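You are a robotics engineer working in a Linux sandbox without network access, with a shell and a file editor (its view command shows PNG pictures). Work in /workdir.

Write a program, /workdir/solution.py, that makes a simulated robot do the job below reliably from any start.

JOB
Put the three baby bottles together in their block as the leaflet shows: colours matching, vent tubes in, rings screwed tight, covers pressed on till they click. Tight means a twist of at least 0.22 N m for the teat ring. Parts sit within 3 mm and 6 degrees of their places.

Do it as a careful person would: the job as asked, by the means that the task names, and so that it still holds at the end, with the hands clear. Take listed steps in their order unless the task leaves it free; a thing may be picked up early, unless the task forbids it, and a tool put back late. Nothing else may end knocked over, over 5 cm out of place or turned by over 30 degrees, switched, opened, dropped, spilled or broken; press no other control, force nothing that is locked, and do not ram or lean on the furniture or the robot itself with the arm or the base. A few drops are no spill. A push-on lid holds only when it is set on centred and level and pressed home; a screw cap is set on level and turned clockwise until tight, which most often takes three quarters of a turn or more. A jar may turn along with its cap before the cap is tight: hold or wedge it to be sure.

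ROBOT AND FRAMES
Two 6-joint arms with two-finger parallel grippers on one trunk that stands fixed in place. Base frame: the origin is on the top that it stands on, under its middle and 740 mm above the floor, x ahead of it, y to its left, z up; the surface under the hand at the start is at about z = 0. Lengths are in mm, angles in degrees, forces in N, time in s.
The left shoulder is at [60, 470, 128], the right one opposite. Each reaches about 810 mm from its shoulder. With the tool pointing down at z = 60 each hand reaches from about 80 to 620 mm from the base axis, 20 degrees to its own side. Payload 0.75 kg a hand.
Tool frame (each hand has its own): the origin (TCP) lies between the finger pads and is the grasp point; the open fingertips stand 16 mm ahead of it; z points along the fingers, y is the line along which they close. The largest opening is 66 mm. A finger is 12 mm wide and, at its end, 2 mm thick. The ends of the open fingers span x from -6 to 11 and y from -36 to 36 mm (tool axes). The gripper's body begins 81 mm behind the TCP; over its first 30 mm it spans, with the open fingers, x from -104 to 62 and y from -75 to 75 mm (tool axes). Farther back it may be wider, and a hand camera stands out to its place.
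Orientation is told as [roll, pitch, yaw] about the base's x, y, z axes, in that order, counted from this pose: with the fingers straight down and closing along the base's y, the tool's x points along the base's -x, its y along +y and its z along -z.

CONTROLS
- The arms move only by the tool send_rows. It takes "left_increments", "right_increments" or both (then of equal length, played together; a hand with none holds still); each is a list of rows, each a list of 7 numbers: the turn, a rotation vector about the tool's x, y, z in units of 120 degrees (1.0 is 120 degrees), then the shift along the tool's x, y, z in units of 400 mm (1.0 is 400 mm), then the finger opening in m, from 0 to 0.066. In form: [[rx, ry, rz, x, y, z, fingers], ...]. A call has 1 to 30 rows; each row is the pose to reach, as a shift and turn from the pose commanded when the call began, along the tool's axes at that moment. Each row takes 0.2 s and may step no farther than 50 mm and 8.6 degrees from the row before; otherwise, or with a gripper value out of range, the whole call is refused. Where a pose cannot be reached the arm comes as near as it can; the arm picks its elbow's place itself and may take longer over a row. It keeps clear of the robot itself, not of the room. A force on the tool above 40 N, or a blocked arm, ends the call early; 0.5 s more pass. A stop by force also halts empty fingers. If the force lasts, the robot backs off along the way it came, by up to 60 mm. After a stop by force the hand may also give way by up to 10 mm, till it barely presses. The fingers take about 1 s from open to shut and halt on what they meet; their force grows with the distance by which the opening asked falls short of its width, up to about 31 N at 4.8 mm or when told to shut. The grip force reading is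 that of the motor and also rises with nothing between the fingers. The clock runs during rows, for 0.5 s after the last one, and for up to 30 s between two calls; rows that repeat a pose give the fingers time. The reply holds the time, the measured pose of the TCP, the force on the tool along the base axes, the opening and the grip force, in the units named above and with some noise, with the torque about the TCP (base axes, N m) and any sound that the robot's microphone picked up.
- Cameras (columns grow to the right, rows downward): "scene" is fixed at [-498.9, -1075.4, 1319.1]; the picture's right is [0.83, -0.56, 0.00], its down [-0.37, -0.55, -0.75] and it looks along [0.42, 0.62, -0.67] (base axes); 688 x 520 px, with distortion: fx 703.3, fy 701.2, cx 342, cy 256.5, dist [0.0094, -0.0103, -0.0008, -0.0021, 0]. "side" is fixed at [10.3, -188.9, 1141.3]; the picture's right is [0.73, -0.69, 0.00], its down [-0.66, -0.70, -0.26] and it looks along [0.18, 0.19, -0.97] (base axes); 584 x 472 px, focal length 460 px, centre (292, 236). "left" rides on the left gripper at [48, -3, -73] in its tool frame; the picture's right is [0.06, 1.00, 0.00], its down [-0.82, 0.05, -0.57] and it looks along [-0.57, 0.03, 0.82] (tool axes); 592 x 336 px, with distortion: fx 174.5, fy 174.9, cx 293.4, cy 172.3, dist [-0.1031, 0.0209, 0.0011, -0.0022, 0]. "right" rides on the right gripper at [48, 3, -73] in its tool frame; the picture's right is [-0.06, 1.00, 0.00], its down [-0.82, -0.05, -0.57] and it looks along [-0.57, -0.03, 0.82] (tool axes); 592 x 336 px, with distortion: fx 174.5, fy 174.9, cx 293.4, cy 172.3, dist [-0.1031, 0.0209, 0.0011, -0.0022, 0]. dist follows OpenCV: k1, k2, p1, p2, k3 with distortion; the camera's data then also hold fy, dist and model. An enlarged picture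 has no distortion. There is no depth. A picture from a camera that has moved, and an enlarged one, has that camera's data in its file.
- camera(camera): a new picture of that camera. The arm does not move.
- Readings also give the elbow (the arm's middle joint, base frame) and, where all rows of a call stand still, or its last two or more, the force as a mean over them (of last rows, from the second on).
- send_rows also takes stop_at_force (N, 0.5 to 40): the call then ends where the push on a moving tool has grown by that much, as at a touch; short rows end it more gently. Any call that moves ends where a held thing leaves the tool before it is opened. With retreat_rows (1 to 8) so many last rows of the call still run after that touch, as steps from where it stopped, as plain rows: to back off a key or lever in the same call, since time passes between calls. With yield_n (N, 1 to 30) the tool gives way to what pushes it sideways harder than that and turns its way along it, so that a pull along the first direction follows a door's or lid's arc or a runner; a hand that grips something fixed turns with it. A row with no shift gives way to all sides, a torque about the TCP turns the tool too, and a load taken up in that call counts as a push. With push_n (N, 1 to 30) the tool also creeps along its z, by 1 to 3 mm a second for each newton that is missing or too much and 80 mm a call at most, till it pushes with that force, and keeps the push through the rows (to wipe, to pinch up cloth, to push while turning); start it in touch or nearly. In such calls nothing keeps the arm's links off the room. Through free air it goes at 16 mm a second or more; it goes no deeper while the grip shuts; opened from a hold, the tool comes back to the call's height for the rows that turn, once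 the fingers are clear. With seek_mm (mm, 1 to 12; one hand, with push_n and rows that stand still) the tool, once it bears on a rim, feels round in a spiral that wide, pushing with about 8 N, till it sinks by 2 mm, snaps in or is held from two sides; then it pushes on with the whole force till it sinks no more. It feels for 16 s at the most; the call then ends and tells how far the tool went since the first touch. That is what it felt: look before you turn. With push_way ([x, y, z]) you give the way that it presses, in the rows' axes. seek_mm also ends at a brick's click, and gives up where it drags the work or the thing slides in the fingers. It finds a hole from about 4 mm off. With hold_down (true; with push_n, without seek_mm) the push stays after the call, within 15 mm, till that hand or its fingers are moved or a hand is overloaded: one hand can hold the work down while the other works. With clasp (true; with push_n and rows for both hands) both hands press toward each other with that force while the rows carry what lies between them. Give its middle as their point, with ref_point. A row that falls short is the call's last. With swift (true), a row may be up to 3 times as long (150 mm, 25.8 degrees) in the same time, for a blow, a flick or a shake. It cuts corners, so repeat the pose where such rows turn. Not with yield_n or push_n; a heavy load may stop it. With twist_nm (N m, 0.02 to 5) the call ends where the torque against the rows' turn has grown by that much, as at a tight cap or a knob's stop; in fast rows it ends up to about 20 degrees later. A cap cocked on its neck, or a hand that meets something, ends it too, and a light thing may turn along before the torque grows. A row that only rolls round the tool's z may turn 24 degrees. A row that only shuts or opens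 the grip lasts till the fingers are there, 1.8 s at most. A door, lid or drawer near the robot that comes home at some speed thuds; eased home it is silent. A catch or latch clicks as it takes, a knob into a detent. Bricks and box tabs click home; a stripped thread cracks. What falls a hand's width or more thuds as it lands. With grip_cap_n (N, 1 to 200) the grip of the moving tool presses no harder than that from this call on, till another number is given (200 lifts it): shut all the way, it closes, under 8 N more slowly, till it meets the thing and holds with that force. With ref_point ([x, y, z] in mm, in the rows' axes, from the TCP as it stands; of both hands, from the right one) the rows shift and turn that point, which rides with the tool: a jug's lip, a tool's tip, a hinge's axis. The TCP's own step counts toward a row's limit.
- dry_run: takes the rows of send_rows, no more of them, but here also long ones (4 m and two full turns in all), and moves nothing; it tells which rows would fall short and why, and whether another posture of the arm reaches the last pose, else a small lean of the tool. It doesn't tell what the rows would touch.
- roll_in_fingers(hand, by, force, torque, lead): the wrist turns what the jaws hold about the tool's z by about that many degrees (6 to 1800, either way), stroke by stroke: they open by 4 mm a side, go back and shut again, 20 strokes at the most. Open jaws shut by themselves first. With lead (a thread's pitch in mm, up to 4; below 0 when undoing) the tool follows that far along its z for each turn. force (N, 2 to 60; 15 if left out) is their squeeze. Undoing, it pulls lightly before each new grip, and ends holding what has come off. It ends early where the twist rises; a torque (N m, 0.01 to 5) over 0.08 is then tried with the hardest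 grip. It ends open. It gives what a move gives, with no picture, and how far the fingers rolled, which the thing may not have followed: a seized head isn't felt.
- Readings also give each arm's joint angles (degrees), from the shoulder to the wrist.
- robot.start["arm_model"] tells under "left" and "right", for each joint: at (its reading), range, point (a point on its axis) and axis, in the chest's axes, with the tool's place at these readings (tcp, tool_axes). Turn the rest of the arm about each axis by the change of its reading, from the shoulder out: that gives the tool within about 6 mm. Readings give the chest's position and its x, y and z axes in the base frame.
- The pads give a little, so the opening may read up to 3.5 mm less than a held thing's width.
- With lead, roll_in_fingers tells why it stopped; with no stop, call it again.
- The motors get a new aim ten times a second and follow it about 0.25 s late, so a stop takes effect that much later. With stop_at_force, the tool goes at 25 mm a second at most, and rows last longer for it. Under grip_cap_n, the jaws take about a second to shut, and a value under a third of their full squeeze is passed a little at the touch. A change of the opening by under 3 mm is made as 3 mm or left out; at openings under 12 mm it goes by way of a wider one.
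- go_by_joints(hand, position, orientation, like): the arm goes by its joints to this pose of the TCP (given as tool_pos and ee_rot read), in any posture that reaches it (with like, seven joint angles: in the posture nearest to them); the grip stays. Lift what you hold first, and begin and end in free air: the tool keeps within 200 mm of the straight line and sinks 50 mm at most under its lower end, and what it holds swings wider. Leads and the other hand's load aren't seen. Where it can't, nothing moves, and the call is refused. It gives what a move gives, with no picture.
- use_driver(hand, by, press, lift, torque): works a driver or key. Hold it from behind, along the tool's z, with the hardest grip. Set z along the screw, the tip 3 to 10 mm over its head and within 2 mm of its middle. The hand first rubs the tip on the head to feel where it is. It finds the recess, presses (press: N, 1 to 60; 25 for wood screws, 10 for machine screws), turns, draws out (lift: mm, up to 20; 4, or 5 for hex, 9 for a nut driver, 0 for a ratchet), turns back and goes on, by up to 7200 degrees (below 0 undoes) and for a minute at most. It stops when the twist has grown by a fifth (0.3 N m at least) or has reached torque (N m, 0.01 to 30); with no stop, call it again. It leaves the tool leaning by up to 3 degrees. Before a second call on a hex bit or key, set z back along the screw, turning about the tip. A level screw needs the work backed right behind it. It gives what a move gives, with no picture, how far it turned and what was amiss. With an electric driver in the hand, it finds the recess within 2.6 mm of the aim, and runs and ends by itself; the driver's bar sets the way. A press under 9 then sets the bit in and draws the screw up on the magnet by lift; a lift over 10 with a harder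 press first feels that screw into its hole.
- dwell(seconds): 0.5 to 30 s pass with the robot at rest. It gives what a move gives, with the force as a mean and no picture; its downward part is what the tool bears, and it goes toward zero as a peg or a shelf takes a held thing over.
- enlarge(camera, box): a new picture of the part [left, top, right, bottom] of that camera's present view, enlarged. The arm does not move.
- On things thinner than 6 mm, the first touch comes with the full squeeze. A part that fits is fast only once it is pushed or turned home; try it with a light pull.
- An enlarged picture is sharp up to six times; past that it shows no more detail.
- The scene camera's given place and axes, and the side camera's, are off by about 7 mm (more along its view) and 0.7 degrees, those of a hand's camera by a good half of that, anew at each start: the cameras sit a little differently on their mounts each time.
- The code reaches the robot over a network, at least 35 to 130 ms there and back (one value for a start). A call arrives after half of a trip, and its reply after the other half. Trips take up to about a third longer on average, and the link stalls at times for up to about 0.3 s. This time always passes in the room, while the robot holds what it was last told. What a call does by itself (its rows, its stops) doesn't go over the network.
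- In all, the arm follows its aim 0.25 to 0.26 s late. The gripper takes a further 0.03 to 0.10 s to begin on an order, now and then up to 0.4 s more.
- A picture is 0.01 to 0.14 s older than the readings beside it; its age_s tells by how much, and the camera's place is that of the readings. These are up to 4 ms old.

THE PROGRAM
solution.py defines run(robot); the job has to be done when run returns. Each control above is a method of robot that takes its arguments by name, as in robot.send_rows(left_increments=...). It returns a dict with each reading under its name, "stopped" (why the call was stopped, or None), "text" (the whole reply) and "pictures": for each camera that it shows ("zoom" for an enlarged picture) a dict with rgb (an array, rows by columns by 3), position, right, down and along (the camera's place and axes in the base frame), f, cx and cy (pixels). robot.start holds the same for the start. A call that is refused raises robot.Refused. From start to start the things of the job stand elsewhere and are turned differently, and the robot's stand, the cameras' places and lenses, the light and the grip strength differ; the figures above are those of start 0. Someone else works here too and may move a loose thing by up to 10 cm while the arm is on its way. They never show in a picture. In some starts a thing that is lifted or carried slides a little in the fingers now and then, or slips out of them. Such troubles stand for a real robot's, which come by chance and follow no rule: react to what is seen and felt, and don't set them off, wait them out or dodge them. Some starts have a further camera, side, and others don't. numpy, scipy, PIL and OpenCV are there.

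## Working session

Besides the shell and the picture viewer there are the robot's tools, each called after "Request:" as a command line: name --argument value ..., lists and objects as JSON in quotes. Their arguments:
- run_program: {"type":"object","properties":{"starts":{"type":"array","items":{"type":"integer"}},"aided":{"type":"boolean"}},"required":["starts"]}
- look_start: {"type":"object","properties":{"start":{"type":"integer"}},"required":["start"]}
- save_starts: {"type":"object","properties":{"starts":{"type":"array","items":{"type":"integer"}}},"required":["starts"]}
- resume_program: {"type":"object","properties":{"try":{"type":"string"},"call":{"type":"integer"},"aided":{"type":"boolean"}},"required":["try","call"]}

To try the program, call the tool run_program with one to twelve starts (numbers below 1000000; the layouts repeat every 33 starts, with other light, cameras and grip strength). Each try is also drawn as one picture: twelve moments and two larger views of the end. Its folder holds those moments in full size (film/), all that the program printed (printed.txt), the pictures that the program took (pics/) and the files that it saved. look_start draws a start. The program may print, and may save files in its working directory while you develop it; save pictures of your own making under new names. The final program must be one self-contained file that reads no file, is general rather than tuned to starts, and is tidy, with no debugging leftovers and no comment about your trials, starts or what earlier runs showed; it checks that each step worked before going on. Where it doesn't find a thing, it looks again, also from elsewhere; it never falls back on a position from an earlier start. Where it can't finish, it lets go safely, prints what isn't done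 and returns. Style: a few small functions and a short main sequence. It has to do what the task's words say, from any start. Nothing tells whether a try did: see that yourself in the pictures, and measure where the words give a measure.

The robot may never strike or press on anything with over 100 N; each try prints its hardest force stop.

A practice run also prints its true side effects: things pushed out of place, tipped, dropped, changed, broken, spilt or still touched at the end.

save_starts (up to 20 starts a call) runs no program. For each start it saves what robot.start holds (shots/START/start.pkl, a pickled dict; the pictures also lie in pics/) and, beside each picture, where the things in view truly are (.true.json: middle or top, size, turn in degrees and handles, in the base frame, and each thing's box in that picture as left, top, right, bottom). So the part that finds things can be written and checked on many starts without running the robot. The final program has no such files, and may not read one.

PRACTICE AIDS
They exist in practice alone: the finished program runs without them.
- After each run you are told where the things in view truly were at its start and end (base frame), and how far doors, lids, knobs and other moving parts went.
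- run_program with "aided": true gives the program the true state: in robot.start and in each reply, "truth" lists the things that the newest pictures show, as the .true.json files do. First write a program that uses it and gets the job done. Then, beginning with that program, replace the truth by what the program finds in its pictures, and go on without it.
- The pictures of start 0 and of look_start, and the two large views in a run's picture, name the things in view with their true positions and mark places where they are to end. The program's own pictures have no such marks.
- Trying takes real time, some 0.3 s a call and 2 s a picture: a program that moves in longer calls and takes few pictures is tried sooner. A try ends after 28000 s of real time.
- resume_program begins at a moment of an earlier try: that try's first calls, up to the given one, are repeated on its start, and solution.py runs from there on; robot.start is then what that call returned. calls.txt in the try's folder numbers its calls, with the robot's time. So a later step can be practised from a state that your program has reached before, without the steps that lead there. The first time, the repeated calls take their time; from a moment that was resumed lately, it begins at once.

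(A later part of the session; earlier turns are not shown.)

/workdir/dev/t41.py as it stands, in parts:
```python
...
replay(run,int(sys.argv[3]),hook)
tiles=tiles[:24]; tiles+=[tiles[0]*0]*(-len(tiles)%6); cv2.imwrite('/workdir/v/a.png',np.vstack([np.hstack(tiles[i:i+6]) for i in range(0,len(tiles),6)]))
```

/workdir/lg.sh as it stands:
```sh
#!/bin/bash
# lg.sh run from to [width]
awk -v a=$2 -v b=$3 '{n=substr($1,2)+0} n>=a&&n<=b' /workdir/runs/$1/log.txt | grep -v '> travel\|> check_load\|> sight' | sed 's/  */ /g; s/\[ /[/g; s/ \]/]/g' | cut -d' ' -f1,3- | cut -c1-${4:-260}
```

```bash
cd /workdir; ./lg.sh 030_start49 532 560 330 | sed 's/block [^;]*; //'; ./lg.sh 030_start49 586 600 330 | sed 's/block [^;]*; //'; ./lg.sh 030_start49 649 670 300 | sed 's/block [^;]*; //'
```

```text
#532 look r -bottleP 0.00 v0.0 s0.0 [-95.6 2.1 8.9] ax[-0.1 0.1] e[6 2 1] t0/0; ringP 0.82 v0.8 s0.3 [-1.6 0.2 21.5] ax[16.7 -0.2] e[3 0 1] t0/0; -tube2 0.00 v0.0 s0.0 [-0.6 0.4 41.] ax[0.1 0.] e[6 1 1] t0/0
#532 LOWER ringP [] True
#532 > let_go right bottleP
#533 . r1 p[212. 100.3 135.] F[-2 -7 -3] Tz-0.02 gap63.4 
#534 . r12 p[199.3 88.5 197.9] F[0 6 1] Tz0.02 gap63.4 
#535 look r -bottleP 0.00 v0.0 s0.0 [-95.6 2.1 8.9] ax[-0.1 0.1] e[6 2 1] t0/0; ringP 0.92 v1.0 s1.9 [-1.1 2.9 110.8] ax[0.2 0.3] e[3 1 6] t0/0; -tube2 0.00 v0.0 s0.0 [-0.6 0.4 41.] ax[0.1 0.] e[4 1 0] t0/0
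#535 > pick left ringP [217.1 103.2 139.8]t0 [0. 0. 45.]
#535 > reach_for left ringP [217.1 103.2 139.8]t0 66
#535 > park right
#536 . r30 p[321.5 -367.9 310.8] F[5 2 4] Tz0.05 gap63.4 
#537 . r20 p[267.4 -469.7 322.3] F[0 1 -2] Tz-0.04 gap63.4 
#538 . l30 p[216.5 107.3 200.5] F[-4 8 -3] Tz0.09 gap65.5 
#539 . l4 p[214.9 108.4 200.2] F[1 0 -3] Tz-0.03 gap65.5 
#540 look l -bottleP 0.00 v0.1 s0.0 [-95.6 2.1 8.9] ax[-0.1 0.1] e[6 2 1] t0/0; ringP 0.78 v1.0 s1.1 [-0.4 2.7 108.3] ax[0.3 -0.] e[3 2 4] t0/0; -tube2 0.00 v0.0 s0.0 [-0.7 0.4 41.] ax[0.1 0.] e[5 1 -1] t0/0
#541 . l11 p[212.4 108.7 163.7] F[0 0 -1] Tz-0.03 gap65.5 
#542 look l -bottleP 0.00 v0.1 s0.0 [-95.6 2.1 8.9] ax[-0.1 0.1] e[6 2 1] t0/0; ringP 0.78 v1.0 s0.6 [-0.3 2.6 107.5] ax[0.3 0.] e[3 2 3] t0/0; -tube2 0.00 v0.0 s0.0 [-0.7 0.4 41.] ax[0.1 0.] e[5 1 -1] t0/0
#543 . l11 p[213.4 107.2 139.7] F[1 -1 0] Tz0.04 gap65.5 
#543 home [-1.4 -0.4 24.5] -> [-0.5 -1.6 0.4]
#544 . l1 p[213.7 107.3 139.8] F[1 0 0] Tz0.01 gap48.2 {'grip_cap_n': 200} 
#545 . l12 p[213.6 107.7 184.9] F[1 -3 -1] Tz0.00 gap48.2 
#546 look l -bottleP 0.18 v0.2 s1.0 [-95.6 2.1 8.9] ax[-0.1 0.1] e[5 3 -44] t0/1; ringP 0.74 v0.8 s0.7 [3.4 0.1 20.8] ax[-0.1 0.4] e[3 2 3] t0/1; -tube2 0.00 v0.0 s0.0 [-0.7 0.4 41.] ax[0.1 0.] e[5 2 -46] t0/1
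#546 > put left bottleP [0. 0. 105.5]t0 [220.7 102.7 135.4]t0
#547 . l17 p[217.2 109.4 181.2] F[1 -1 -1] Tz-0.02 gap48.2 
#548 look l -bottleP 0.26 v0.2 s0.2 [-95.6 2.1 8.9] ax[-0.1 0.1] e[3 0 -41] t0/1; ringP 0.78 v0.8 s0.3 [3.5 0. 20.9] ax[-0.3 0.6] e[3 3 1] t1/1; -tube2 0.00 v0.0 s0.0 [-0.7 0.4 41.] ax[0.1 0.] e[2 0 -42] t0/1
#548 > peek left bottleP [221.8 106.2 114.5]
#549 . l12 p[157.9 108.4 182.2] F[0 -2 0] Tz-0.01 gap48.2 
#550 look l -bottleP 0.12 v0.7 s3.0 [-95.6 2.1 8.9] ax[-0.1 0.1] e[63 2 -41] t0/1; ringP 0.82 v0.8 s0.2 [3.5 -0. 20.9] ax[-0.3 0.7] e[3 2 2] t1/1; -tube2 0.00 v0.8 s1.2 [-0.7 0.4 41.] ax[0.1 0.] e[61 1 -43] t0/1
#551 . l12 p[215.8 108.6 182.9] F[2 -5 1] Tz-0.01 gap48.2 
#552 . l11 p[217.5 106.8 160.9] F[-2 2 1] Tz-0.01 gap48.2 
#553 look l -bottleP 0.30 v0.2 s0.6 [-95.6 2.1 8.9] ax[-0.1 0.1] e[2 4 -21] t0/1; ringP 0.79 v0.8 s0.1 [3.6 -0.1 20.9] ax[-0.3 0.7] e[3 2 1] t1/1; -tube2 0.00 v0.0 s0.0 [-0.7 0.4 41.] ax[0.1 0.] e[1 3 -22] t0/1
#554 . l10 p[217.2 106.3 160.7] F[0 -1 9] Tz-0.03 gap48.2 
#555 . l10 p[217. 106.1 160.6] F[-2 3 11] Tz0.03 gap48.2 
#555 home [0.7 -1.4 7.] -> [0.2 -2. 6.7]
#556 . l21 p[215.9 106.3 155.9] F[-4 7 20] Tz-0.02 gap47.2 
#556 at [-0.8 -1.9 17.] aim 5.7
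#557 look l -bottleP 0.00 v0.1 s0.0 [-95.7 2.2 8.9] ax[-0.1 0.1] e[2 4 -20] t0/2; ringP 0.75 v0.7 s1.7 [3.4 -0. 17.2] ax[-0.7 -0.3] e[3 2 1] t2/2; -tube2 0.00 v0.0 s0.0 [-0.7 0.4 41.] ax[0.1 0.] e[2 3 -21] t0/2
#558 . l19 p[216.3 105.8 155.8] F[-4 7 19] Tz-0.10 gap47.2 
#558 at [-0.4 -2.3 16.9] aim 5.7
#559 look l -bottleP 0.32 v0.2 s0.8 [-95.7 2.2 8.9] ax[-0.1 0.1] e[2 5 -20] t0/2; ringP 0.76 v0.7 s0.2 [3.4 -0. 17.1] ax[-0.9 -0.2] e[3 1 1] t2/2; -tube2 0.00 v0.0 s0.0 [-0.7 0.4 41.] ax[0.1 0.] e[2 4 -21] t0/2
#560 . l19 p[215.8 107.4 155.4] F[-4 7 16] Tz0.11 gap47.2 
#560 at [-0.9 -0.8 16.5] aim 5.7
#586 . l16 p[212.5 99.8 148.1] F[-2 -5 11] Tz-0.04 gap47.2 
#586 at [-4.7 -8.2 9.] aim 5.7
#587 look l -bottleP 0.00 v0.1 s0.0 [-95.8 2.2 8.9] ax[-0.1 0.1] e[5 5 -13] t0/5; ringP 0.75 v0.7 s0.6 [3.8 0. 16.9] ax[-6.7 0.2] e[2 1 0] t5/5; -tube2 0.00 v0.1 s0.0 [-0.7 0.4 41.] ax[0.1 0.] e[5 7 -14] t0/5
#587 !! TROUBLE a ring does not go onto its seat
#587 > recover 
#588 . l3 p[212.4 99.7 148.2] F[-2 3 6] Tz-0.03 gap47.2 
#589 . l11 p[212.7 101.7 167.2] F[-1 2 -2] Tz-0.06 gap47.2 
#589 > fit_next ring
#589 > install ringP bottleP
#589 > put left bottleP [0. 0. 105.5]t0 [221.9 104.6 131.7]t7
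#590 . l16 p[219. 109.5 177.7] F[2 -4 0] Tz0.00 gap47.2 
#591 look l -bottleP 0.08 v0.3 s0.5 [-95.8 2.2 8.9] ax[-0.1 0.1] e[2 2 -42] t0/1; ringP 0.73 v0.7 s0.7 [4. -0. 16.8] ax[-6. 0.3] e[3 2 1] t1/1; -tube2 0.00 v0.1 s0.0 [-0.7 0.4 41.] ax[0.1 0.] e[2 1 -43] t0/1
#591 > peek left bottleP [222. 106.4 114.5]
#592 . l11 p[193.4 85.8 202.8] F[1 0 -1] Tz0.00 gap47.2 
#593 look l -bottleP 0.18 v0.6 s1.8 [-95.8 2.2 8.9] ax[-0.1 0.1] e[28 27 -67] t0/1; ringP 0.75 v0.7 s0.5 [4.1 0. 16.4] ax[-6.1 0.2] e[2 2 1] t0/1; -tube2 0.00 v0.9 s1.6 [-0.7 0.4 41.] ax[0.1 0.] e[28 25 -68] t0/1
#594 . l11 p[219.2 109.9 179.3] F[-1 2 -3] Tz-0.01 gap47.2 
#595 . l11 p[220.9 106.8 155.7] F[-1 4 3] Tz0.00 gap47.2 
#596 look l -bottleP 0.23 v0.3 s1.9 [-95.8 2.2 8.9] ax[-0.1 0.1] e[-1 5 -21] t0/2; ringP 0.73 v0.7 s0.4 [4.2 -0. 16.3] ax[-5.7 0.1] e[3 2 0] t2/2; -tube2 0.00 v0.0 s0.0 [-0.7 0.4 41.] ax[0.1 0.] e[0 4 -21] t0/2
#597 . l10 p[221. 106.3 155.7] F[-1 3 6] Tz0.06 gap47.2 
#598 . l10 p[220.7 106.3 155.7] F[0 3 10] Tz0.02 gap47.2 
#598 home [1.9 -2. 6.2] -> [1.7 -2.3 6.1]
#599 . l20 p[218.4 102.5 148.3] F[2 -5 13] Tz-0.04 gap47.2 
#599 at [-0.8 -6.1 13.6] aim 5.7
#600 look l -bottleP 0.17 v0.2 s2.1 [-95.8 2.2 8.9] ax[-0.1 0.1] e[4 4 -14] t0/4; ringP 0.71 v0.7 s2.5 [4.5 -0. 15.5] ax[-10.3 0.4] e[2 2 0] t3/4; -tube2 0.00 v0.0 s0.0 [-0.7 0.4 41.] ax[0.1 0.] e[3 5 -14] t0/4
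#649 . l17 p[217.8 110.5 139.3] F[-3 5 11] Tz0.04 gap45.4 
#649 at [-1.2 0.5 11.2] aim 5.7
#650 look l -bottleP 0.22 v0.3 s1.5 [-95.8 2.2 8.9] ax[-0.1 0.1] e[2 3 -20] t0/3; ringP 0.70 v0.6 s0.5 [1.5 0. 2.6] ax[-7.7 -0.7] e[3 1 -1] t1/3; -tube2 0.00 v0.0 s0.0 [-0.6 0.4 41.] ax[0.1 0.] e[3 1 -20] t0/3
#651 . l16 p[215.9 111.9 125.7] F[-1 1 -2] Tz-0.05 gap45.4 
#651 at [-3.2 2.4 -2.7] aim 5.7
#652 . l13 p[216. 112.8 120.7] F[-1 0 -3] Tz-0.06 gap45.4 
#652 at [-1.6 3.1 -7.6] aim 1.2
#653 . l13 p[215.9 112.2 119.3] F[-1 1 0] Tz-0.02 gap45.4 
#653 at [-1.7 2.4 -9.] aim -1.5
#654 look l -bottleP 0.06 v0.2 s1.6 [-95.8 2.2 8.9] ax[-0.1 0.1] e[5 0 0] t0/2; ringP 0.70 v0.6 s0.6 [1.7 0. 2.3] ax[-7.2 -0.7] e[2 2 -1] t1/2; -tube2 0.00 v0.0 s0.0 [-0.6 0.4 41.] ax[0.1 0.] e[5 -1 0] t0/2
#654 LOWER ringP [] True
#654 > let_go left bottleP
#655 . l1 p[216.4 112.2 119.4] F[2 1 -1] Tz-0.03 gap61.2 
#656 . l12 p[211.4 121.1 170.6] F[0 1 -2] Tz0.03 gap61.2 
#657 look l -bottleP 0.06 v0.2 s0.5 [-95.2 2.9 8.9] ax[-0.1 0.1] e[5 1 1] t0/0; ringP 0.69 v1.0 s1.1 [2.8 2.3 106.7] ax[-0.1 -0.1] e[2 4 2] t0/0; -tube2 0.00 v0.0 s0.0 [-0.6 0.4 41.] ax[0.1 0.] e[4 -1 0] t0/0
#657 > reach_for left ringP [220.6 108.4 145.]t0 58
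#658 . l30 p[217.9 116.5 209.8] F[-2 6 -2] Tz-0.07 gap58.3 
#659 . l9 p[217.9 115.2 206.7] F[0 3 -3] Tz-0.05 gap58.3 
#660 look l -bottleP 0.00 v0.1 s0.0 [-95.5 2. 8.9] ax[-0.1 0.1] e[4 1 1] t0/0; ringP 0.80 v1.0 s1.9 [0.9 1. 105.4] ax[0. -0.] e[3 2 1] t0/0; -tube2 0.00 v0.0 s0.0 [-0.6 0.4 41.] ax[0.1 0.] e[3 0 0] t0/0
#661 . l11 p[216.5 109.9 171.5] F[0 -1 -1] Tz0.01 gap58.3 
#662 look l -bottleP 0.00 v0.1 s0.0 [-95.4 2. 8.9] ax[-0.1 0.1] e[4 1 1] t0/0; ringP 0.79 v1.0 s1.0 [0.9 1. 105.4] ax[0. -0.] e[3 2 1] t0/0; -tube2 0.00 v0.0 s0.0 [-0.6 0.4 41.] ax[0.1 0.] e[4 0 0] t0/0
#663 . l11 p[217. 111.4 146.9] F[1 -3 0] Tz0.02 gap58.3 
#663 home [-0.5 -2.1 23.6] -> [-0.1 -0.4 -1.]
#663 > stroke left [0.5 0. 30.4]t0 False
#664 . l1 p[217.4 111.6 147.] F[2 -3 -1] Tz-0.07 gap41.0 {'grip_cap_n': 200} 
#665 . l3 p[217.3 111.4 146.7] F[0 -2 13] Tz-0.09 gap41.0 
#666 . l30 p[217. 111.5 144.6] F[0 -2 13] Tz0.13 gap41.0 
#667 . l18 p[216.9 111.8 143.3] F[0 -4 13] Tz0.10 gap41.0 
#668 . l3 p[216.9 111.9 143.5] F[2 -3 2] Tz-0.04 gap41.0 
#669 . l1 p[217.2 112. 143.5] F[1 -3 0] Tz-0.05 gap58.0 
#670 . l30 p[217. 111.4 143.8] F[0 -1 -2] Tz-0.03 gap58.0 
```

```bash
cd /workdir; cat > dev/crop.py <<'E'
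import sys,cv2,numpy as np
# crop.py cols zoom x0 y0 x1 y1 files
c,z,x0,y0,x1,y1=map(int,sys.argv[1:7]); ims=[]
for f in sys.argv[7:]:
    im=cv2.imread(f)[y0:y1,x0:x1]; im=cv2.resize(im,None,fx=z,fy=z,interpolation=cv2.INTER_CUBIC); cv2.putText(im,f.split('/')[-1],(4,16),0,.5,(0,255,0),1); ims.append(im)
while len(ims)%c: ims.append(0*ims[0])
cv2.imwrite('/workdir/v/a.png',np.vstack([np.hstack(ims[i:i+c]) for i in range(0,len(ims),c)]))
E
r=runs/030_start49; python3 dev/crop.py 3 3 360 90 530 230 $r/o0535.jpg $r/o0540.jpg $r/o0339.jpg $r/o0343.jpg $r/o0345.jpg $r/o0299.jpg; sed -n 1,125p src/20_vision.py
```

```text
# ---------------------------------------------------------------- what the parts look like

POCKETS = (-95, 0, 95)

# Colour classes: hue, its tolerance, least saturation.
HUES = dict(green=(112, 35, .25), purple=(275, 35, .22), orange=(22, 16, .45), wood=(27, 16, .42),
            blue=(205, 25, .18), cream=(40, 22, .12))
COLOURS = ('green', 'orange', 'purple')

# Things made of boxes: the pose of each box's underside, its half length, half width and height.
BOXES = dict(block=[(pose(), 145, 45, 30)], leaflet=[(pose(turn=(-27, 0, 0)), 210, 2, 297)],
             stand=[(pose(), 100, 35, 5), (pose((0, 0, 79)), 100, 20, 5),
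                    (pose((98, 0, 0)), 2, 20, 80), (pose((-98, 0, 0)), 2, 20, 80)])
# Round parts, as (radius, height) profiles: pieces whose silhouettes show, each with the colour inside.
SILHOUETTES = dict(
    bottle=[('own', [(27.2, 30), (27.2, 78)])],
    tube=[('own', [(3.8, 1), (3.8, 70)]), ('own', [(17.7, 70.5), (17.7, 73.2)]),
          ('own', [(6.7, 73), (6.7, 83.7), (5.7, 84.7)])],
    ring=[('own', [(24.4, 0), (24.4, 12)]), ('own', [(21, 12), (21, 18)]),
          ('cream', [(5, 46.7), (6, 49), (3, 52.7)])],
    cover=[('own', [(23.9, 0), (24.1, 28), (20.9, 39.8), (11.4, 48.1), (2, 48.5)])])
# Circles that show as edges: colour outside, radius, height.
RIMS = dict(bottle=[('own', 27.2, 78), ('any', 18.5, 112), ('any', 15.7, 112)], ring=[('own', 16.9, 18)])
# Opaque cylinders: radius, bottom, top.
OPAQUE = dict(bottle=[(27, 30, 78)], tube=[(4, 0, 70), (18, 70.5, 73), (7, 73, 85)],
              ring=[(24.4, 0, 12), (21, 12, 18), (16.8, 18, 26), (13, 26, 33), (8, 33, 39), (5, 39, 52)],
              cover=[(24, 0, 32), (19.5, 32, 42), (10, 42, 47.5)])
HAZY = dict(OPAQUE, bottle=[(31, 0, 30), (28, 30, 95), (18.5, 95, 112)])
# One finger in the tool frame, y counted from its pad: edges with their outward side, and its shadow.
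FINGER_EDGES = [((8.1, 1.9, 15.9), (14.2, 14.7, -14), (1, .3, .3), 14),
                ((8.1, -.1, 15.9), (-1.7, -.1, 15.9), (0, -1, .3), 4),
                ((-1.7, -.1, 15.9), (-23.45, 5.9, -45), (-.3, -1, 0), 16)]
FINGER_SHADOW = [(9, 1.5, 17), (15.5, 14, -14), (17.5, 15, -18), (17.5, 90, -18), (-20, 90, -60),
                 (-38, 8, -70), (-23.45, 5, -45), (-1.7, -.7, 17), (9, -.7, 17)]


def corners(half_x, half_y, height):
    return np.array([(x, y, z) for x in (-half_x, half_x) for y in (-half_y, half_y) for z in (0, height)], float)


def silhouette(points, eye):
    along = unit(points.mean(0) - eye)
    right = unit(np.cross(along, (.1, .9, .3)))
    flat = (points - eye) @ np.array([right, np.cross(along, right)]).T / ((points - eye) @ along)[:, None]
    return points[cv2.convexHull(np.float32(flat * 1000), returnPoints=False)[:, 0]]


def along_loop(loop, eye, count):
    """Evenly spaced points on a closed line, and the directions that lead out of it as the eye sees it."""
    closed = np.vstack([loop, loop[:1]])
    way = np.r_[0, np.cumsum(norm(np.diff(closed, axis=0)))]
    at = (np.arange(count) + .5) / count * way[-1] + np.array([[0], [.3], [-.3]])
    points, ahead, behind = np.stack([np.interp(at, way, c, period=way[-1]) for c in closed.T], -1)
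    out = unit(np.cross(ahead - behind, points - eye))
    return points, out * np.sign(((points - loop.mean(0)) * out).sum(1))[:, None]


def finger_outline(gap, eye):
    pieces = []
    for mirror in np.array([(1, 1, 1), (1, -1, 1)]):
        for start, end, side, count in FINGER_EDGES:
            points = (np.linspace(start, end, count + 2)[1:-1] + (0, gap / 2, 0)) * mirror
            out = unit(np.cross(points[1] - points[0], points - eye))
            pieces.append(('finger', points, out * np.sign(out @ (side * mirror))[:, None]))
    return pieces


def outline(thing, eye):
    """The edges that a thing shows to an eye, in its own frame: (colour class, points, outward directions)."""
    if thing.kind == 'fingers':
        return finger_outline(thing.gap, eye)
    hulls = [('own', carry(T, corners(*size))) for T, *size in BOXES.get(thing.kind, [])[:2]]
    hulls += [(colour, np.vstack([circle(r, z) for r, z in profile]))
              for colour, profile in SILHOUETTES.get(thing.kind, [])]
    pieces = []
    for colour, hull in hulls:
        loop = silhouette(hull, eye)
        size = np.ptp(loop, axis=0).max()
        points, out = along_loop(loop, eye, 14 if size < 25 else 40 if size < 250 else 120)
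        inside = blocks_view(thing.kind, np.eye(4), 2 * (points + 1.5 * out) - eye, eye, OPAQUE)
        pieces += [(colour, points[~inside], out[~inside]), ('faint', points[inside], out[inside])]
    for colour, radius, z in RIMS.get(thing.kind, []):
        points, out = along_loop(circle(radius, z), eye, 24)
        pieces.append((colour, points, -out))
    if thing.kind == 'block':
        pieces += [('hole', *along_loop(circle(29, 30, x=x), eye, 24)) for x in POCKETS]
    if thing.kind == 'bottle':
        for i, (colour, points, out) in enumerate(pieces[:3]):
            side = (np.abs(points[:, 2] - 54) < 23) & (unit(eye - points)[:, 2] < .9)
            near = side | (points[:, :2] @ eye[:2] > 660 + 2 * norm(eye))
            pieces[i] = colour, points[near], out[near]
    return [(thing.colour if colour == 'own' else colour, points, out) for colour, points, out in pieces]


def blocks_view(kind, T, points, eye, solids=HAZY):
    """Which of these points a thing of this kind at this pose hides from the eye."""
    start, way = carry(inv(T), points), (eye - points) @ T[:3, :3] + 1e-9
    hidden = np.zeros(len(points), bool)
    for box, *size in BOXES.get(kind, []):
        low, high = corners(*size)[[0, -1]] + [[1], [-1]]
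        a, b = ((end - carry(inv(box), start)) / (way @ box[:3, :3]) for end in (low, high))
        hidden |= np.maximum(np.minimum(a, b).max(1), 0) < np.minimum(np.maximum(a, b).min(1), 1)
    closest = -(start[:, :2] * way[:, :2]).sum(1) / (way[:, :2] ** 2).sum(1)
    for radius, bottom, top in solids.get(kind, []):
        a, b = (bottom + .5 - start[:, 2]) / way[:, 2], (top - .5 - start[:, 2]) / way[:, 2]
        a, b = np.maximum(np.minimum(a, b), 0), np.minimum(np.maximum(a, b), 1)
        hidden |= (a < b) & (norm(start[:, :2] + np.clip(closest, a, b)[:, None] * way[:, :2]) < radius - 1)
    return hidden


# ---------------------------------------------------------------- pictures

def camera_pose(picture):
    u, _, v = np.linalg.svd(np.transpose([picture['right'], picture['down'], picture['along']]))
    T = pose(picture['position'])
    T[:3, :3] = u @ v
    return T


def white_balance(rgb):
    """The gains that make the commonest near-neutral colour grey."""
    pixels = rgb[::4, ::4].reshape(-1, 3) + 1.
    pixels = pixels[(pixels.mean(1) > 60) & (pixels.max(1) < 245)]
```

View /workdir/v/a.png

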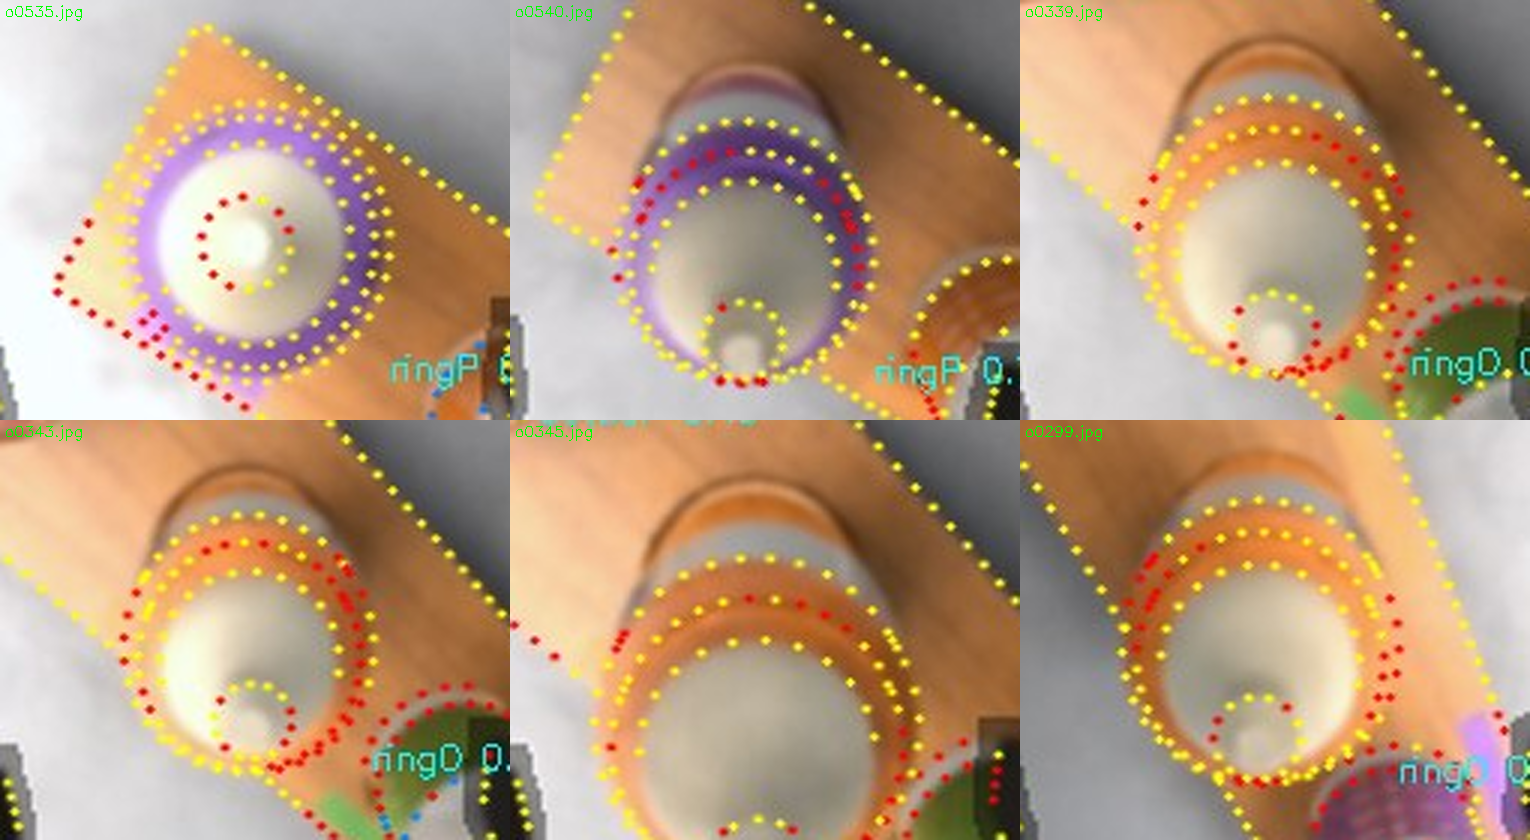

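```bash
cd /workdir; sed -n 125,330p src/20_vision.py; cat dev/rp.py dev/t37.py
```

```text
    pixels = pixels[(pixels.mean(1) > 60) & (pixels.max(1) < 245)]
    cast, tint = np.zeros(2), np.log(pixels[:, [0, 2]] / pixels[:, [1]])
    for width in (.25, .15, .1, .06, .06):
        weight = np.exp(-(norm(tint - cast) / width) ** 2 / 2)
        cast = weight @ tint / max(weight.sum(), 1e-9)
    return np.float32(np.exp([-cast[0], 0, -cast[1]]))


def ramp(value, low, high):
    return np.clip((value - low) / (high - low), 0, 1)


class View:
    """A picture, with the lens and the estimated pose of its camera."""

    def __init__(self, picture, camera, gains):
        self.camera, self.maps = camera, {}
        self.focal = np.array([picture['f'], picture.get('fy', picture['f'])])
        self.centre = np.array([picture['cx'], picture['cy']]) - .5
        self.dist = picture.get('dist', np.zeros(5))
        self.image = cv2.GaussianBlur(picture['rgb'] * gains, (0, 0), .7)
        self.hsv = cv2.split(cv2.cvtColor(self.image, cv2.COLOR_RGB2HSV))
        self.open = np.pad(np.ones(np.subtract(self.image.shape[:2], 8), np.float32), 4)
        self.update()

    def update(self):
        self.T = self.camera.pose()
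        self.eye = self.T[:3, 3]

    def lens(self, flat):
        (x, y), (k1, k2, p1, p2, k3) = np.moveaxis(flat, -1, 0), self.dist
        r = x * x + y * y
        scale = 1 + r * (k1 + r * (k2 + r * k3))
        bent = x * scale + 2 * p1 * x * y + p2 * (r + 2 * x * x), y * scale + p1 * (r + 2 * y * y) + 2 * p2 * x * y
        return np.stack(bent, -1) * self.focal + self.centre

    def project(self, points):
        seen = (points - self.eye) @ self.T[:3, :3]
        return self.lens(seen[..., :2] / np.maximum(seen[..., 2:], norm(seen[..., :2])[..., None] / 3 + 1e-6))

    def on_level(self, pixels, z):
        """The points at height z that these pixels show."""
        flat = np.zeros(np.shape(pixels))
        for _ in range(15):
            flat += (pixels - self.lens(flat)) / self.focal
        rays = np.c_[flat, np.ones(len(flat))] @ self.T[:3, :3].T
        return self.eye + rays * (z - self.eye[2]) / np.minimum(rays[:, 2:], -1e-3)

    def cover_fingers(self, tool, gap):
        shadow = np.add(FINGER_SHADOW, (0, gap / 2, 0))
        shadow = np.linspace(shadow, np.roll(shadow, -1, 0), 8, axis=1).reshape(-1, 3)
        for mirror in (1, -1):
            cv2.fillPoly(self.open, [np.int32(self.project(carry(tool, shadow * (1, mirror, 1))))], 0)
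        self.open = cv2.erode(self.open, np.ones((5, 5)))

    def share(self, colour):
        """How far each pixel belongs to a colour class, from 0 to 1."""
        if colour not in self.maps:
            hue, saturation, value = self.hsv
            if colour == 'white':
                self.maps[colour] = ramp(saturation, .27, .19) * ramp(value, 30, 50)
            else:
                middle, width, least = HUES[colour]
                self.maps[colour] = (ramp(np.abs(hue - middle), 1.25 * width, .75 * width)
                                     * ramp(saturation, .4 * least, 1.4 * least) * ramp(saturation * value, 6, 14))
        return self.maps[colour]

    def pale(self):
        """Which pixels are brighter than the table round them."""
        value = self.hsv[2]
        weight = self.open * self.share('white') + 1e-3
        blur = lambda a: cv2.blur(a, (int(self.focal[0] / 2),) * 2)
        return value > 1.06 * blur(value * weight) / blur(weight)


def sample(image, pixels):
    """The image's values at an array of pixels; 0 outside it."""
    flat = np.float32(pixels).reshape(-1, 2)
    grid = np.pad(flat, ((0, 512 - len(flat) % 512), (0, 0))).reshape(-1, 512, 2)
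    values = cv2.remap(image, grid, None, cv2.INTER_LINEAR).reshape((-1,) + image.shape[2:])
    return values[:len(flat)].reshape(pixels.shape[:-1] + image.shape[2:])


# ---------------------------------------------------------------- fitting outlines to edges

SCATTER = np.random.default_rng(0).normal(size=(700, 6))


class Edges:
    """The visible outline of a thing at a trial pose, and the picture's edges across it."""

    def __init__(self, view, thing, T, others, reach):
        pieces = outline(thing, carry(inv(T), view.eye))
        points, out = carry(T, np.vstack([p[1] for p in pieces])), np.vstack([p[2] for p in pieces]) @ T[:3, :3].T
        piece = np.repeat(np.arange(len(pieces)), [len(p[1]) for p in pieces])
        shown = ~blocks_view(thing.kind, T, points, view.eye, OPAQUE)
        whole = shown.sum()
        for kind, other in others:
            shown &= ~blocks_view(kind, other, points, view.eye)
        shown &= sample(view.open, view.project(points)) > .9
        points, out, self.piece = points[shown], out[shown], piece[shown]
        self.count, self.shown = len(points), len(points) / whole
        if self.count < 8:
            return
        self.pixels = view.project(points)
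        slope = (view.project(points[:, None] + .1 * np.eye(3)) - self.pixels[:, None]) / .1
        tangent = unit(np.einsum('ni,nij->nj', np.cross(out, points - view.eye), slope))
        self.normal = tangent[:, ::-1] * (1, -1)
        self.normal *= np.sign(np.einsum('ni,nij,nj->n', out, slope, self.normal))[:, None]
        pull = np.einsum('nij,nj->ni', slope, self.normal)
        self.rows = np.c_[pull, np.cross(points - T[:3, 3], pull) * DEG]
        self.scale = np.median(norm(pull))
        self.reach = int(reach(self.rows))
        self.scan(view, tangent, np.array([p[0] for p in pieces])[self.piece], thing.credit >= SURE)

    def scan(self, view, tangent, colours, familiar):
        """Scores every pixel on each normal as the edge that is looked for."""
        line = self.pixels[:, None] + np.arange(-self.reach - 3, self.reach + 4)[:, None] * self.normal[:, None]
        rgb = sum(sample(view.image, line + k * tangent[:, None]) for k in (-1, 0, 1)) / 3
        change = (rgb[:, 3:-1] - rgb[:, 1:-3]) / 2
        strength, brighter = norm(change) / 3 ** .5, change.mean(2)[:, 1:-1] > 0
        before, here, after = strength[:, :-2], strength[:, 1:-1], strength[:, 2:]
        inner, outer = (lambda a: (a[:, :-6] + a[:, 1:-5]) / 2), (lambda a: (a[:, 6:] + a[:, 5:-1]) / 2)
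        self.counted = colours != 'faint'
        fits = np.ones(here.shape) * np.where(self.counted, 1, .5)[:, None]
        for colour in set(colours) - {'any', 'faint'}:
            k = colours == colour
            if colour == 'finger':
                dark, light = inner(rgb[k].max(2)), outer(rgb[k].max(2))
                fits[k] = brighter[k] * ramp(dark, 100, 80) * ramp((light + 5) / (dark + 5), 1.3, 2.3)
                continue
            classes = ('wood', *COLOURS) if colour in ('wood', 'hole') else [colour]
            share = np.max([sample(view.share(each), line[k]) for each in classes], 0)
            drop = ramp(inner(share) - outer(share), .05, .3)
            beyond = {'hole': brighter[k] * outer(share), 'white': np.maximum(1 - (.15 if familiar else .6) * brighter[k], drop)}
            fits[k] = ramp(inner(share), .1, .4) * beyond.get(colour, np.maximum(drop, .3))
        self.offsets = np.arange(-self.reach, self.reach + 1) + (before - after) / np.minimum(
            2 * (before - 2 * here + after), -1e-6)
        self.score = fits * ((here >= after) & (here > before)) * ramp(np.sqrt(here), 1, 3.5) * (
            outer(rgb.max(2)) > 30)

    def search(self, spread):
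        """The step, among many drawn from this spread, that brings the outline onto the most edges."""
        root, best = np.linalg.cholesky(spread), np.zeros(6)
        for width, blur in ((1.4, 3), (.5, 1.8), (.2, 1.1)):
            gaps = np.arange(self.score.shape[1])[:, None] - np.arange(self.score.shape[1])
            field = np.pad((self.score[:, None] * np.exp(-(gaps / blur) ** 2 / 2)).max(2), ((0, 0), (1, 1)))
            trials = best + width * SCATTER
            at = np.clip(np.rint(trials @ (self.rows @ root).T).astype(int) + self.reach + 1, 0, field.shape[1] - 1)
            best = trials[np.argmax(field[np.arange(self.count), at].sum(1) - .3 * (trials ** 2).sum(1))]
        return root @ best

    def refine(self, step, prior, so_far):
        """Robust least squares from this step on; leaves the information and the share of edges met."""
        slack = .45 + .12 * self.scale
        bias = np.c_[np.eye(self.piece.max() + 1)[self.piece] * (.25 + .2 * self.scale),
                     self.normal * (.12 + .1 * self.scale)]
        rows, fitted = np.c_[self.rows, bias], np.r_[step, np.zeros(bias.shape[1])]
        stiff, start = np.eye(len(fitted)), np.r_[so_far, np.zeros(bias.shape[1])]
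        stiff[:6, :6] = prior
        for width in slack * np.array([3, 2.2, 1.6, 1.6]):
            miss = self.offsets - (rows @ fitted)[:, None]
            vote = self.score * np.exp(-(miss / width) ** 2 / 2)
            pick = np.arange(self.count), vote.argmax(1)
            weight = np.sqrt(self.score[pick]) * np.exp(-(miss[pick] / width) ** 2 / 2)
            info = rows.T @ (rows * weight[:, None]) / slack ** 2
            pull = rows.T @ (weight * np.where(weight > 0, self.offsets[pick], 0)) / slack ** 2
            fitted = np.linalg.solve(info + stiff, pull - stiff @ start)
        self.weight, self.left = weight, self.offsets[pick] - self.rows @ fitted[:6]
        shed = np.c_[np.eye(6), -info[:6, 6:] @ inv(info[6:, 6:] + stiff[6:, 6:])]
        self.info, self.pull = shed @ info[:, :6], shed @ pull
        return fitted[:6]


class Fit:
    """A thing's pose as one picture shows it, looked for within a spread round a guess."""

    def __init__(self, view, thing, guess, spread, others):
        spread = spread + np.diag([.2, .2, .2, .1, .1, .1]) ** 2
        wide = lambda rows: np.clip(3.5 * np.sqrt(((rows @ spread) * rows).sum(1).max()) + 3, 4, 30)
        self.guess, self.T, self.met, self.share = guess, guess, 0, 0
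        for reach in (wide, lambda rows: 5, lambda rows: 4):
            self.edges = edges = Edges(view, thing, self.T, others, reach)
            self.shown = edges.shown
            if edges.count < 8:
                return
            step = edges.search(spread) if reach is wide else np.zeros(6)
            step = edges.refine(step, inv(spread), step_between(guess, self.T))
            before, self.T = self.T, nudged(self.T, step)
        self.met = edges.weight[edges.counted].sum()
        self.share = self.met / max(edges.counted.sum(), 1)
        off = step_between(guess, self.T)
        self.stretch = np.sqrt(off @ inv(spread) @ off)
        values, vectors = np.linalg.eigh(edges.info)
        self.root = .6 * (vectors * np.sqrt(np.maximum(values, 0))).T
        weak = inv(spread) * .01
        self.seen = inv(view.T) @ nudged(before, np.linalg.solve(edges.info + weak, edges.pull + weak @ step))

    def worth(self, thing):
        """How much this fit can be trusted to tell where the camera is."""
        return (self.share - thing.convincing + .15) * self.met * self.edges.scale if self.met else -99
"""offline replay of a recorded run with the present core"""
import sys,glob,os,pickle,json
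sys.path.insert(0,'/workdir/dev')
src=open('/workdir/dev/core.py').read()+open('/workdir/dev/dbg.py').read()
exec(compile(src,'core+dbg','exec'))
class Fake:
    def __init__(s,run):
        s.dir='/workdir/runs/'+run; s.start,s.rec,s.events=pickle.load(open(s.dir+'/rec.pkl','rb'))
        files=sorted((f for f in glob.glob(s.dir+'/pics/*.png') if not os.path.basename(f).startswith('000_')),key=lambda f:int(os.path.basename(f).split('_')[0]))
        ns=[i+1 for i,r in enumerate(s.rec) if r[0] in('camera','enlarge')]; assert len(ns)==len(files),(len(ns),len(files)); s.file=dict(zip(ns,files))
    def reply(s,**k):
        r=s.rec[s.n][2]; s.n+=1; D.n=s.n; D.truth=r.get('truth') or D.truth
        return dict(r,pictures={c:dict(p,rgb=cv2.imread(s.file[s.n])[:,:,::-1].copy()) for c,p in r['pictures'].items()})
    camera=enlarge=reply
def replay(run,stop=1e9,hook=None,draw=(),first=0):
    R=Fake(run); S=D.scene=Scene(R); fits={}
    fit0,acc0=S.fit,S.accept
    def fit(view,t,*a,**k): fits[t]=f=fit0(view,t,*a,**k); return f
    def acc(view,t,f): fits[t]=f; acc0(view,t,f)
    S.fit,S.accept=fit,acc
    dec=lambda c:S.things[c[1]] if c[0]=='T' else S.arms[c[1]] if c[0]=='A' else S.sought if c[0]=='L' else c[1]
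    for n,m,args,*fl in R.events:
        if n>stop: break
        if fl and fl[0]:
            for t,(t.handled,h,t.seat,t.play,t.fitted,_) in zip(S.things,fl[0]): t.holder=None if h is None else S.things[h]
            S.sought=[t for t,f in zip(S.things,fl[0]) if f[-1]]
        a=[dec(c) for c in args]
        if m=='take':
            if n: a[0].take(R.rec[n-1][2])
        elif m=='look':
            R.n=n; fits.clear(); v=S.look(*a)
            if n+1 in draw: cv2.imwrite('/tmp/r%04d.jpg'%(n+1),overlay(v,fits.items(),2),[1,92])
            if hook: hook(S,n+1,a[0],v,fits,R)
        else: getattr(S,m)(*a)
    return S
def evec(t):
    c=carry(t.pose(),(0,0,MID[t.kind])); L=[u for u in truth_list(D.truth) if u[0]==t.kind]
    if not L: return np.full(3,np.nan),np.nan
    u=min(L,key=lambda u:norm(u[1]-c)); return c-u[1],u[2]['tilt']
"""relative error load - holder at each release, from the last free look"""
from rp import *
def one(run):
    out=[]; marks=[int(l.split()[0][1:]) for l in open('/workdir/runs/%s/log.txt'%run) if ' LOWER ' in l and 'tips' not in l]
    R0=Fake(run); looks=sorted(R0.file); want={max(k for k in looks if k<m) for m in marks}; blk=[]
    def hook(S,n,arm,v,fits,R):
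        if S.block.known() and n>60: blk.append((norm(evec(S.block)[0][:2]),n))
        if n in want and arm.held and arm.held.holder:
            t=arm.held; h=t.holder
            r=[x[2] for x in R.rec[:n] if x[0]=='send_rows'][-1]
            # estimate of the load as the arm's own reading has it
            
            e=evec(t)[0]
            if norm((t.place()-(h.pose()@t.seat)[:3,3])[:2])>15: return
            eh=evec(h)[0]
            if h is S.block:
                u=[u for u in truth_list(D.truth) if u[0]=='block']
                if not u: return
                u=u[0]; yaw=np.arctan2(h.pose()[1,0],h.pose()[0,0])/DEG; dy=(yaw-u[2]['yaw']+90)%180-90
                eh=eh+t.seat[0,3]*dy*DEG*h.pose()[:3,1]
            out.append((t.kind,n,e-eh))
    try: replay(run,STOPAT.get(run,1e9),hook)
    except Exception as e: print(run,repr(e))
    return run,out,max(blk) if blk else 0
STOPAT={'028_start0':390,'027_start0':330,'027_start5':400}
if __name__=='__main__':
    from multiprocessing import Pool
    A={}
    for run,out,blk in Pool(2).imap(one,sys.argv[1:]):
        print(run,'worst block',blk,' '.join('%s%d%s'%(k[0],n,e) for k,n,e in out).replace('  ',' ').replace('[ ','['),flush=True)
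        for k,n,e in out: A.setdefault(k,[]).append(e)
    for k,v in A.items(): v=np.array(v); v=v[np.isfinite(v).all(1)]; print(k,len(v),'xy rms %.2f max %.1f z %.1f+-%.1f'%(np.sqrt((v[:,:2]**2).sum(1).mean()),norm(v[:,:2]).max(),v[:,2].mean(),v[:,2].std()))
```

```bash
cd /workdir; sed -n 1,281p src/10_geom.py | sed -n '75,281p'
```

```text
def lever(point):
    """Takes a small motion about the base origin to the same motion about this point."""
    x, y, z = np.multiply(point, DEG)
    M = np.eye(6)
    M[:3, 3:] = [[0, z, -y], [-z, 0, x], [y, -x, 0]]
    return M


def aligned(T, axis):
    """T turned about its origin, the shortest way, till its z lies along the axis."""
    across = np.cross(T[:3, 2], axis)
    angle = np.arctan2(norm(across), T[:3, 2] @ axis) / DEG
    return nudged(T, np.r_[0, 0, 0, unit(across) * angle])


def like(T, goal):
    """T moved to the goal's origin and turned, the shortest way, onto the goal's z axis."""
    return shifted(aligned(T, goal[:3, 2]), goal[:3, 3] - T[:3, 3])


def tilt(T):
    return np.arccos(np.clip(T[2, 2], -1, 1)) / DEG


def circle(radius, z, count=48, x=0):
    a = np.linspace(0, 2 * np.pi, count, endpoint=False)
    return np.c_[x + radius * np.cos(a), radius * np.sin(a), np.full(count, z)]


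# ---------------------------------------------------------------- kinematics

UP = np.array([0., 0, 1])
DOWN = np.diag([-1., 1, -1, 1])
UPPER_ARM, FOREARM, HAND = (59.55, 0, 300), 300, 199.7
LINKS = [(np.eye(4), 2), (np.eye(4), 1), (pose(UPPER_ARM, (0, -90, 0)), 1),
         (pose((FOREARM, 0, 0)), 0), (np.eye(4), 1), (np.eye(4), 0)]
TOOL = spin(1, -90) @ DOWN @ pose((0, 0, HAND))


def frames(q):
    """The frames of the six joints and of the tool, seen from the shoulder."""
    T, chain = np.eye(4), []
    for i, (link, axis) in enumerate(LINKS):
        T = T @ link @ spin(axis, q[..., i])
        chain.append(T)
    return chain + [T @ TOOL]


def joints_for(T):
    """The joint angles for tool poses seen from the shoulder; NaN where they are out of reach."""
    x, y, z = np.moveaxis(T[..., :3, 3] - HAND * T[..., :3, 2], -1, 0)
    upper, crook = norm(UPPER_ARM), np.arctan2(UPPER_ARM[0], UPPER_ARM[2])
    cos = (x * x + y * y + z * z - upper ** 2 - FOREARM ** 2) / (2 * upper * FOREARM)
    bend = np.arccos(np.where(np.abs(cos) < 1, cos, np.nan))
    lean = np.arctan2(np.hypot(x, y), z) - np.arctan2(FOREARM * np.sin(bend), upper + FOREARM * cos)
    q = np.array([np.arctan2(y, x), lean - crook, bend + crook]) / DEG
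    M = spin(1, 90 - q[1] - q[2]) @ spin(2, -q[0]) @ T @ inv(TOOL)
    wrist = np.array([np.arctan2(M[..., 1, 0], -M[..., 2, 0]), np.arccos(np.clip(M[..., 0, 0], -1, 1)),
                      np.arctan2(M[..., 0, 1], M[..., 0, 2])]) / DEG
    return np.moveaxis(np.concatenate([q, wrist]), 0, -1)


def joint_axes(q):
    """A point on each joint's axis and its direction, seen from the shoulder."""
    chain = frames(q)
    return (np.array([T[:3, 3] for T in chain[:6]]),
            np.array([T[:3, axis] for T, (_, axis) in zip(chain, LINKS)]))


def gravity_load(q):
    """How strongly the hand's weight turns each joint."""
    points, axes = joint_axes(q)
    return (np.cross(carry(frames(q)[6], (0, 0, -130)) - points, -UP) * axes).sum(1) / 300


# ---------------------------------------------------------------- Kalman filter

class Belief:
    """The joint uncertainty of all estimated poses."""
    SIZE = 162

    def __init__(self):
        self.cov, self.nodes, self.used = np.zeros((self.SIZE, self.SIZE)), [], 0

    def enter(self, node, count):
        self.nodes.append(node)
        self.used += count
        return np.arange(self.used - count, self.used)

    def forget(self, slot, sigma, keep=0.0):
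        """Lets these unknowns drift toward the given spread; with keep=0 they start afresh."""
        self.cov[slot] *= keep
        self.cov[:, slot] *= keep
        self.cov[slot, slot] += np.square(sigma) * (1 - keep ** 2)

    def loosen(self, slot, sigma):
        self.cov[slot, slot] += np.square(sigma)

    def spread(self, node, viewer=None):
        """The covariance of a node's pose, as seen from the viewer or else from the base."""
        rows = node.rows(viewer)
        return rows @ self.cov @ rows.T

    def surprise(self, node, viewer, seen, root):
        """By how many standard deviations a sighting differs from what is believed."""
        rows, miss = root @ node.rows(viewer), root @ step_between(node.pose(), viewer.pose() @ seen)
        return np.sqrt(miss @ inv(rows @ self.cov @ rows.T + np.eye(6)) @ miss)

    def observe(self, node, viewer, seen, root):
        """Takes in that the viewer saw the node at the pose `seen`; root' root is the information."""
        total = np.zeros(self.SIZE)
        for _ in range(3):
            rows = root @ node.rows(viewer)
            miss = root @ step_between(node.pose(), viewer.pose() @ seen) + rows @ total
            shared = self.cov @ rows.T
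            gain = shared @ inv(rows @ shared + np.eye(6))
            step = gain @ miss - total
            total += step
            for each in self.nodes:
                each.nudge(step[each.slot])
        self.cov -= gain @ shared.T
        self.cov = (self.cov + self.cov.T) / 2


class Node:
    """An estimated pose that rides on a parent node, or on the base if it has none."""

    def __init__(self, belief, parent, local, sigma):
        self.belief, self.slot = belief, belief.enter(self, len(sigma))
        self.attach(parent, local, sigma)

    def attach(self, parent, local, sigma):
        self.parent, self.local = parent, local
        self.belief.forget(self.slot, sigma)

    def outer(self):
        return self.parent.pose() if self.parent else np.eye(4)

    def pose(self):
        return self.outer() @ self.local

    def place(self):
        return self.pose()[:3, 3]

    def nudge(self, step):
        self.local = nudged(self.local, step)

    def own_motions(self):
        return lever(-self.place()) @ np.kron(np.eye(2), self.outer()[:3, :3])

    def motions(self):
        """How each unknown moves this node, about the base origin."""
        J = self.parent.motions() if self.parent else np.zeros((6, Belief.SIZE))
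        J[:, self.slot] = self.own_motions()
        return J

    def rows(self, viewer):
        return lever(self.place()) @ (self.motions() - (viewer.motions() if viewer else 0))


class Thing(Node):
    """Something that the cameras look for.

    Its credit grows with each sighting; at 0 its place is unknown. Its play is how a bump can move it.
    A part belongs on a seat, which is a pose in the frame of its holder.
    """

    def __init__(self, belief, kind, colour, parent=None, sigma=np.zeros(6)):
        super().__init__(belief, parent, np.eye(4), sigma)
        self.kind, self.colour, self.convincing = kind, colour, CONVINCING.get(kind)
        self.credit, self.seen_from, self.play = 0, np.zeros(3), np.zeros(6)
        self.shown, self.seen, self.handled, self.fitted = 0, False, False, False
        self.holder, self.seat, self.turned = None, None, 0

    def known(self):
        return self.credit > 0 and (not isinstance(self.parent, Thing) or self.parent.known())

    def rides_on(self, other):
        return isinstance(self.parent, Thing) and (self.parent is other or self.parent.rides_on(other))


class Linkage(Node):
    """An arm's joints, each with an unknown offset and an unknown sag under its load."""

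    def __init__(self, belief, shoulder):
        super().__init__(belief, shoulder, np.eye(4), [.8, .8, .8, 1.8, 1.8, 2, 0, .4, .6, .5, .5, 0])
        self.errors = np.zeros(12)

    def read(self, q, tool):
        self.q, self.load = q, gravity_load(q)
        self.rest = inv(frames(q)[6]) @ tool
        self.nudge(0)

    def error(self, load):
        return self.errors[:6] + self.errors[6:] * load

    def nudge(self, step):
        self.errors += step
        self.true_q = self.q + self.error(self.load)
        self.local = frames(self.true_q)[6] @ self.rest

    def own_motions(self):
        points, axes = joint_axes(self.true_q)
        points, axes = carry(self.outer(), points), axes @ self.outer()[:3, :3].T
        J = np.c_[np.cross(points, axes) * DEG, axes].T
        return np.c_[J, J * self.load]
```

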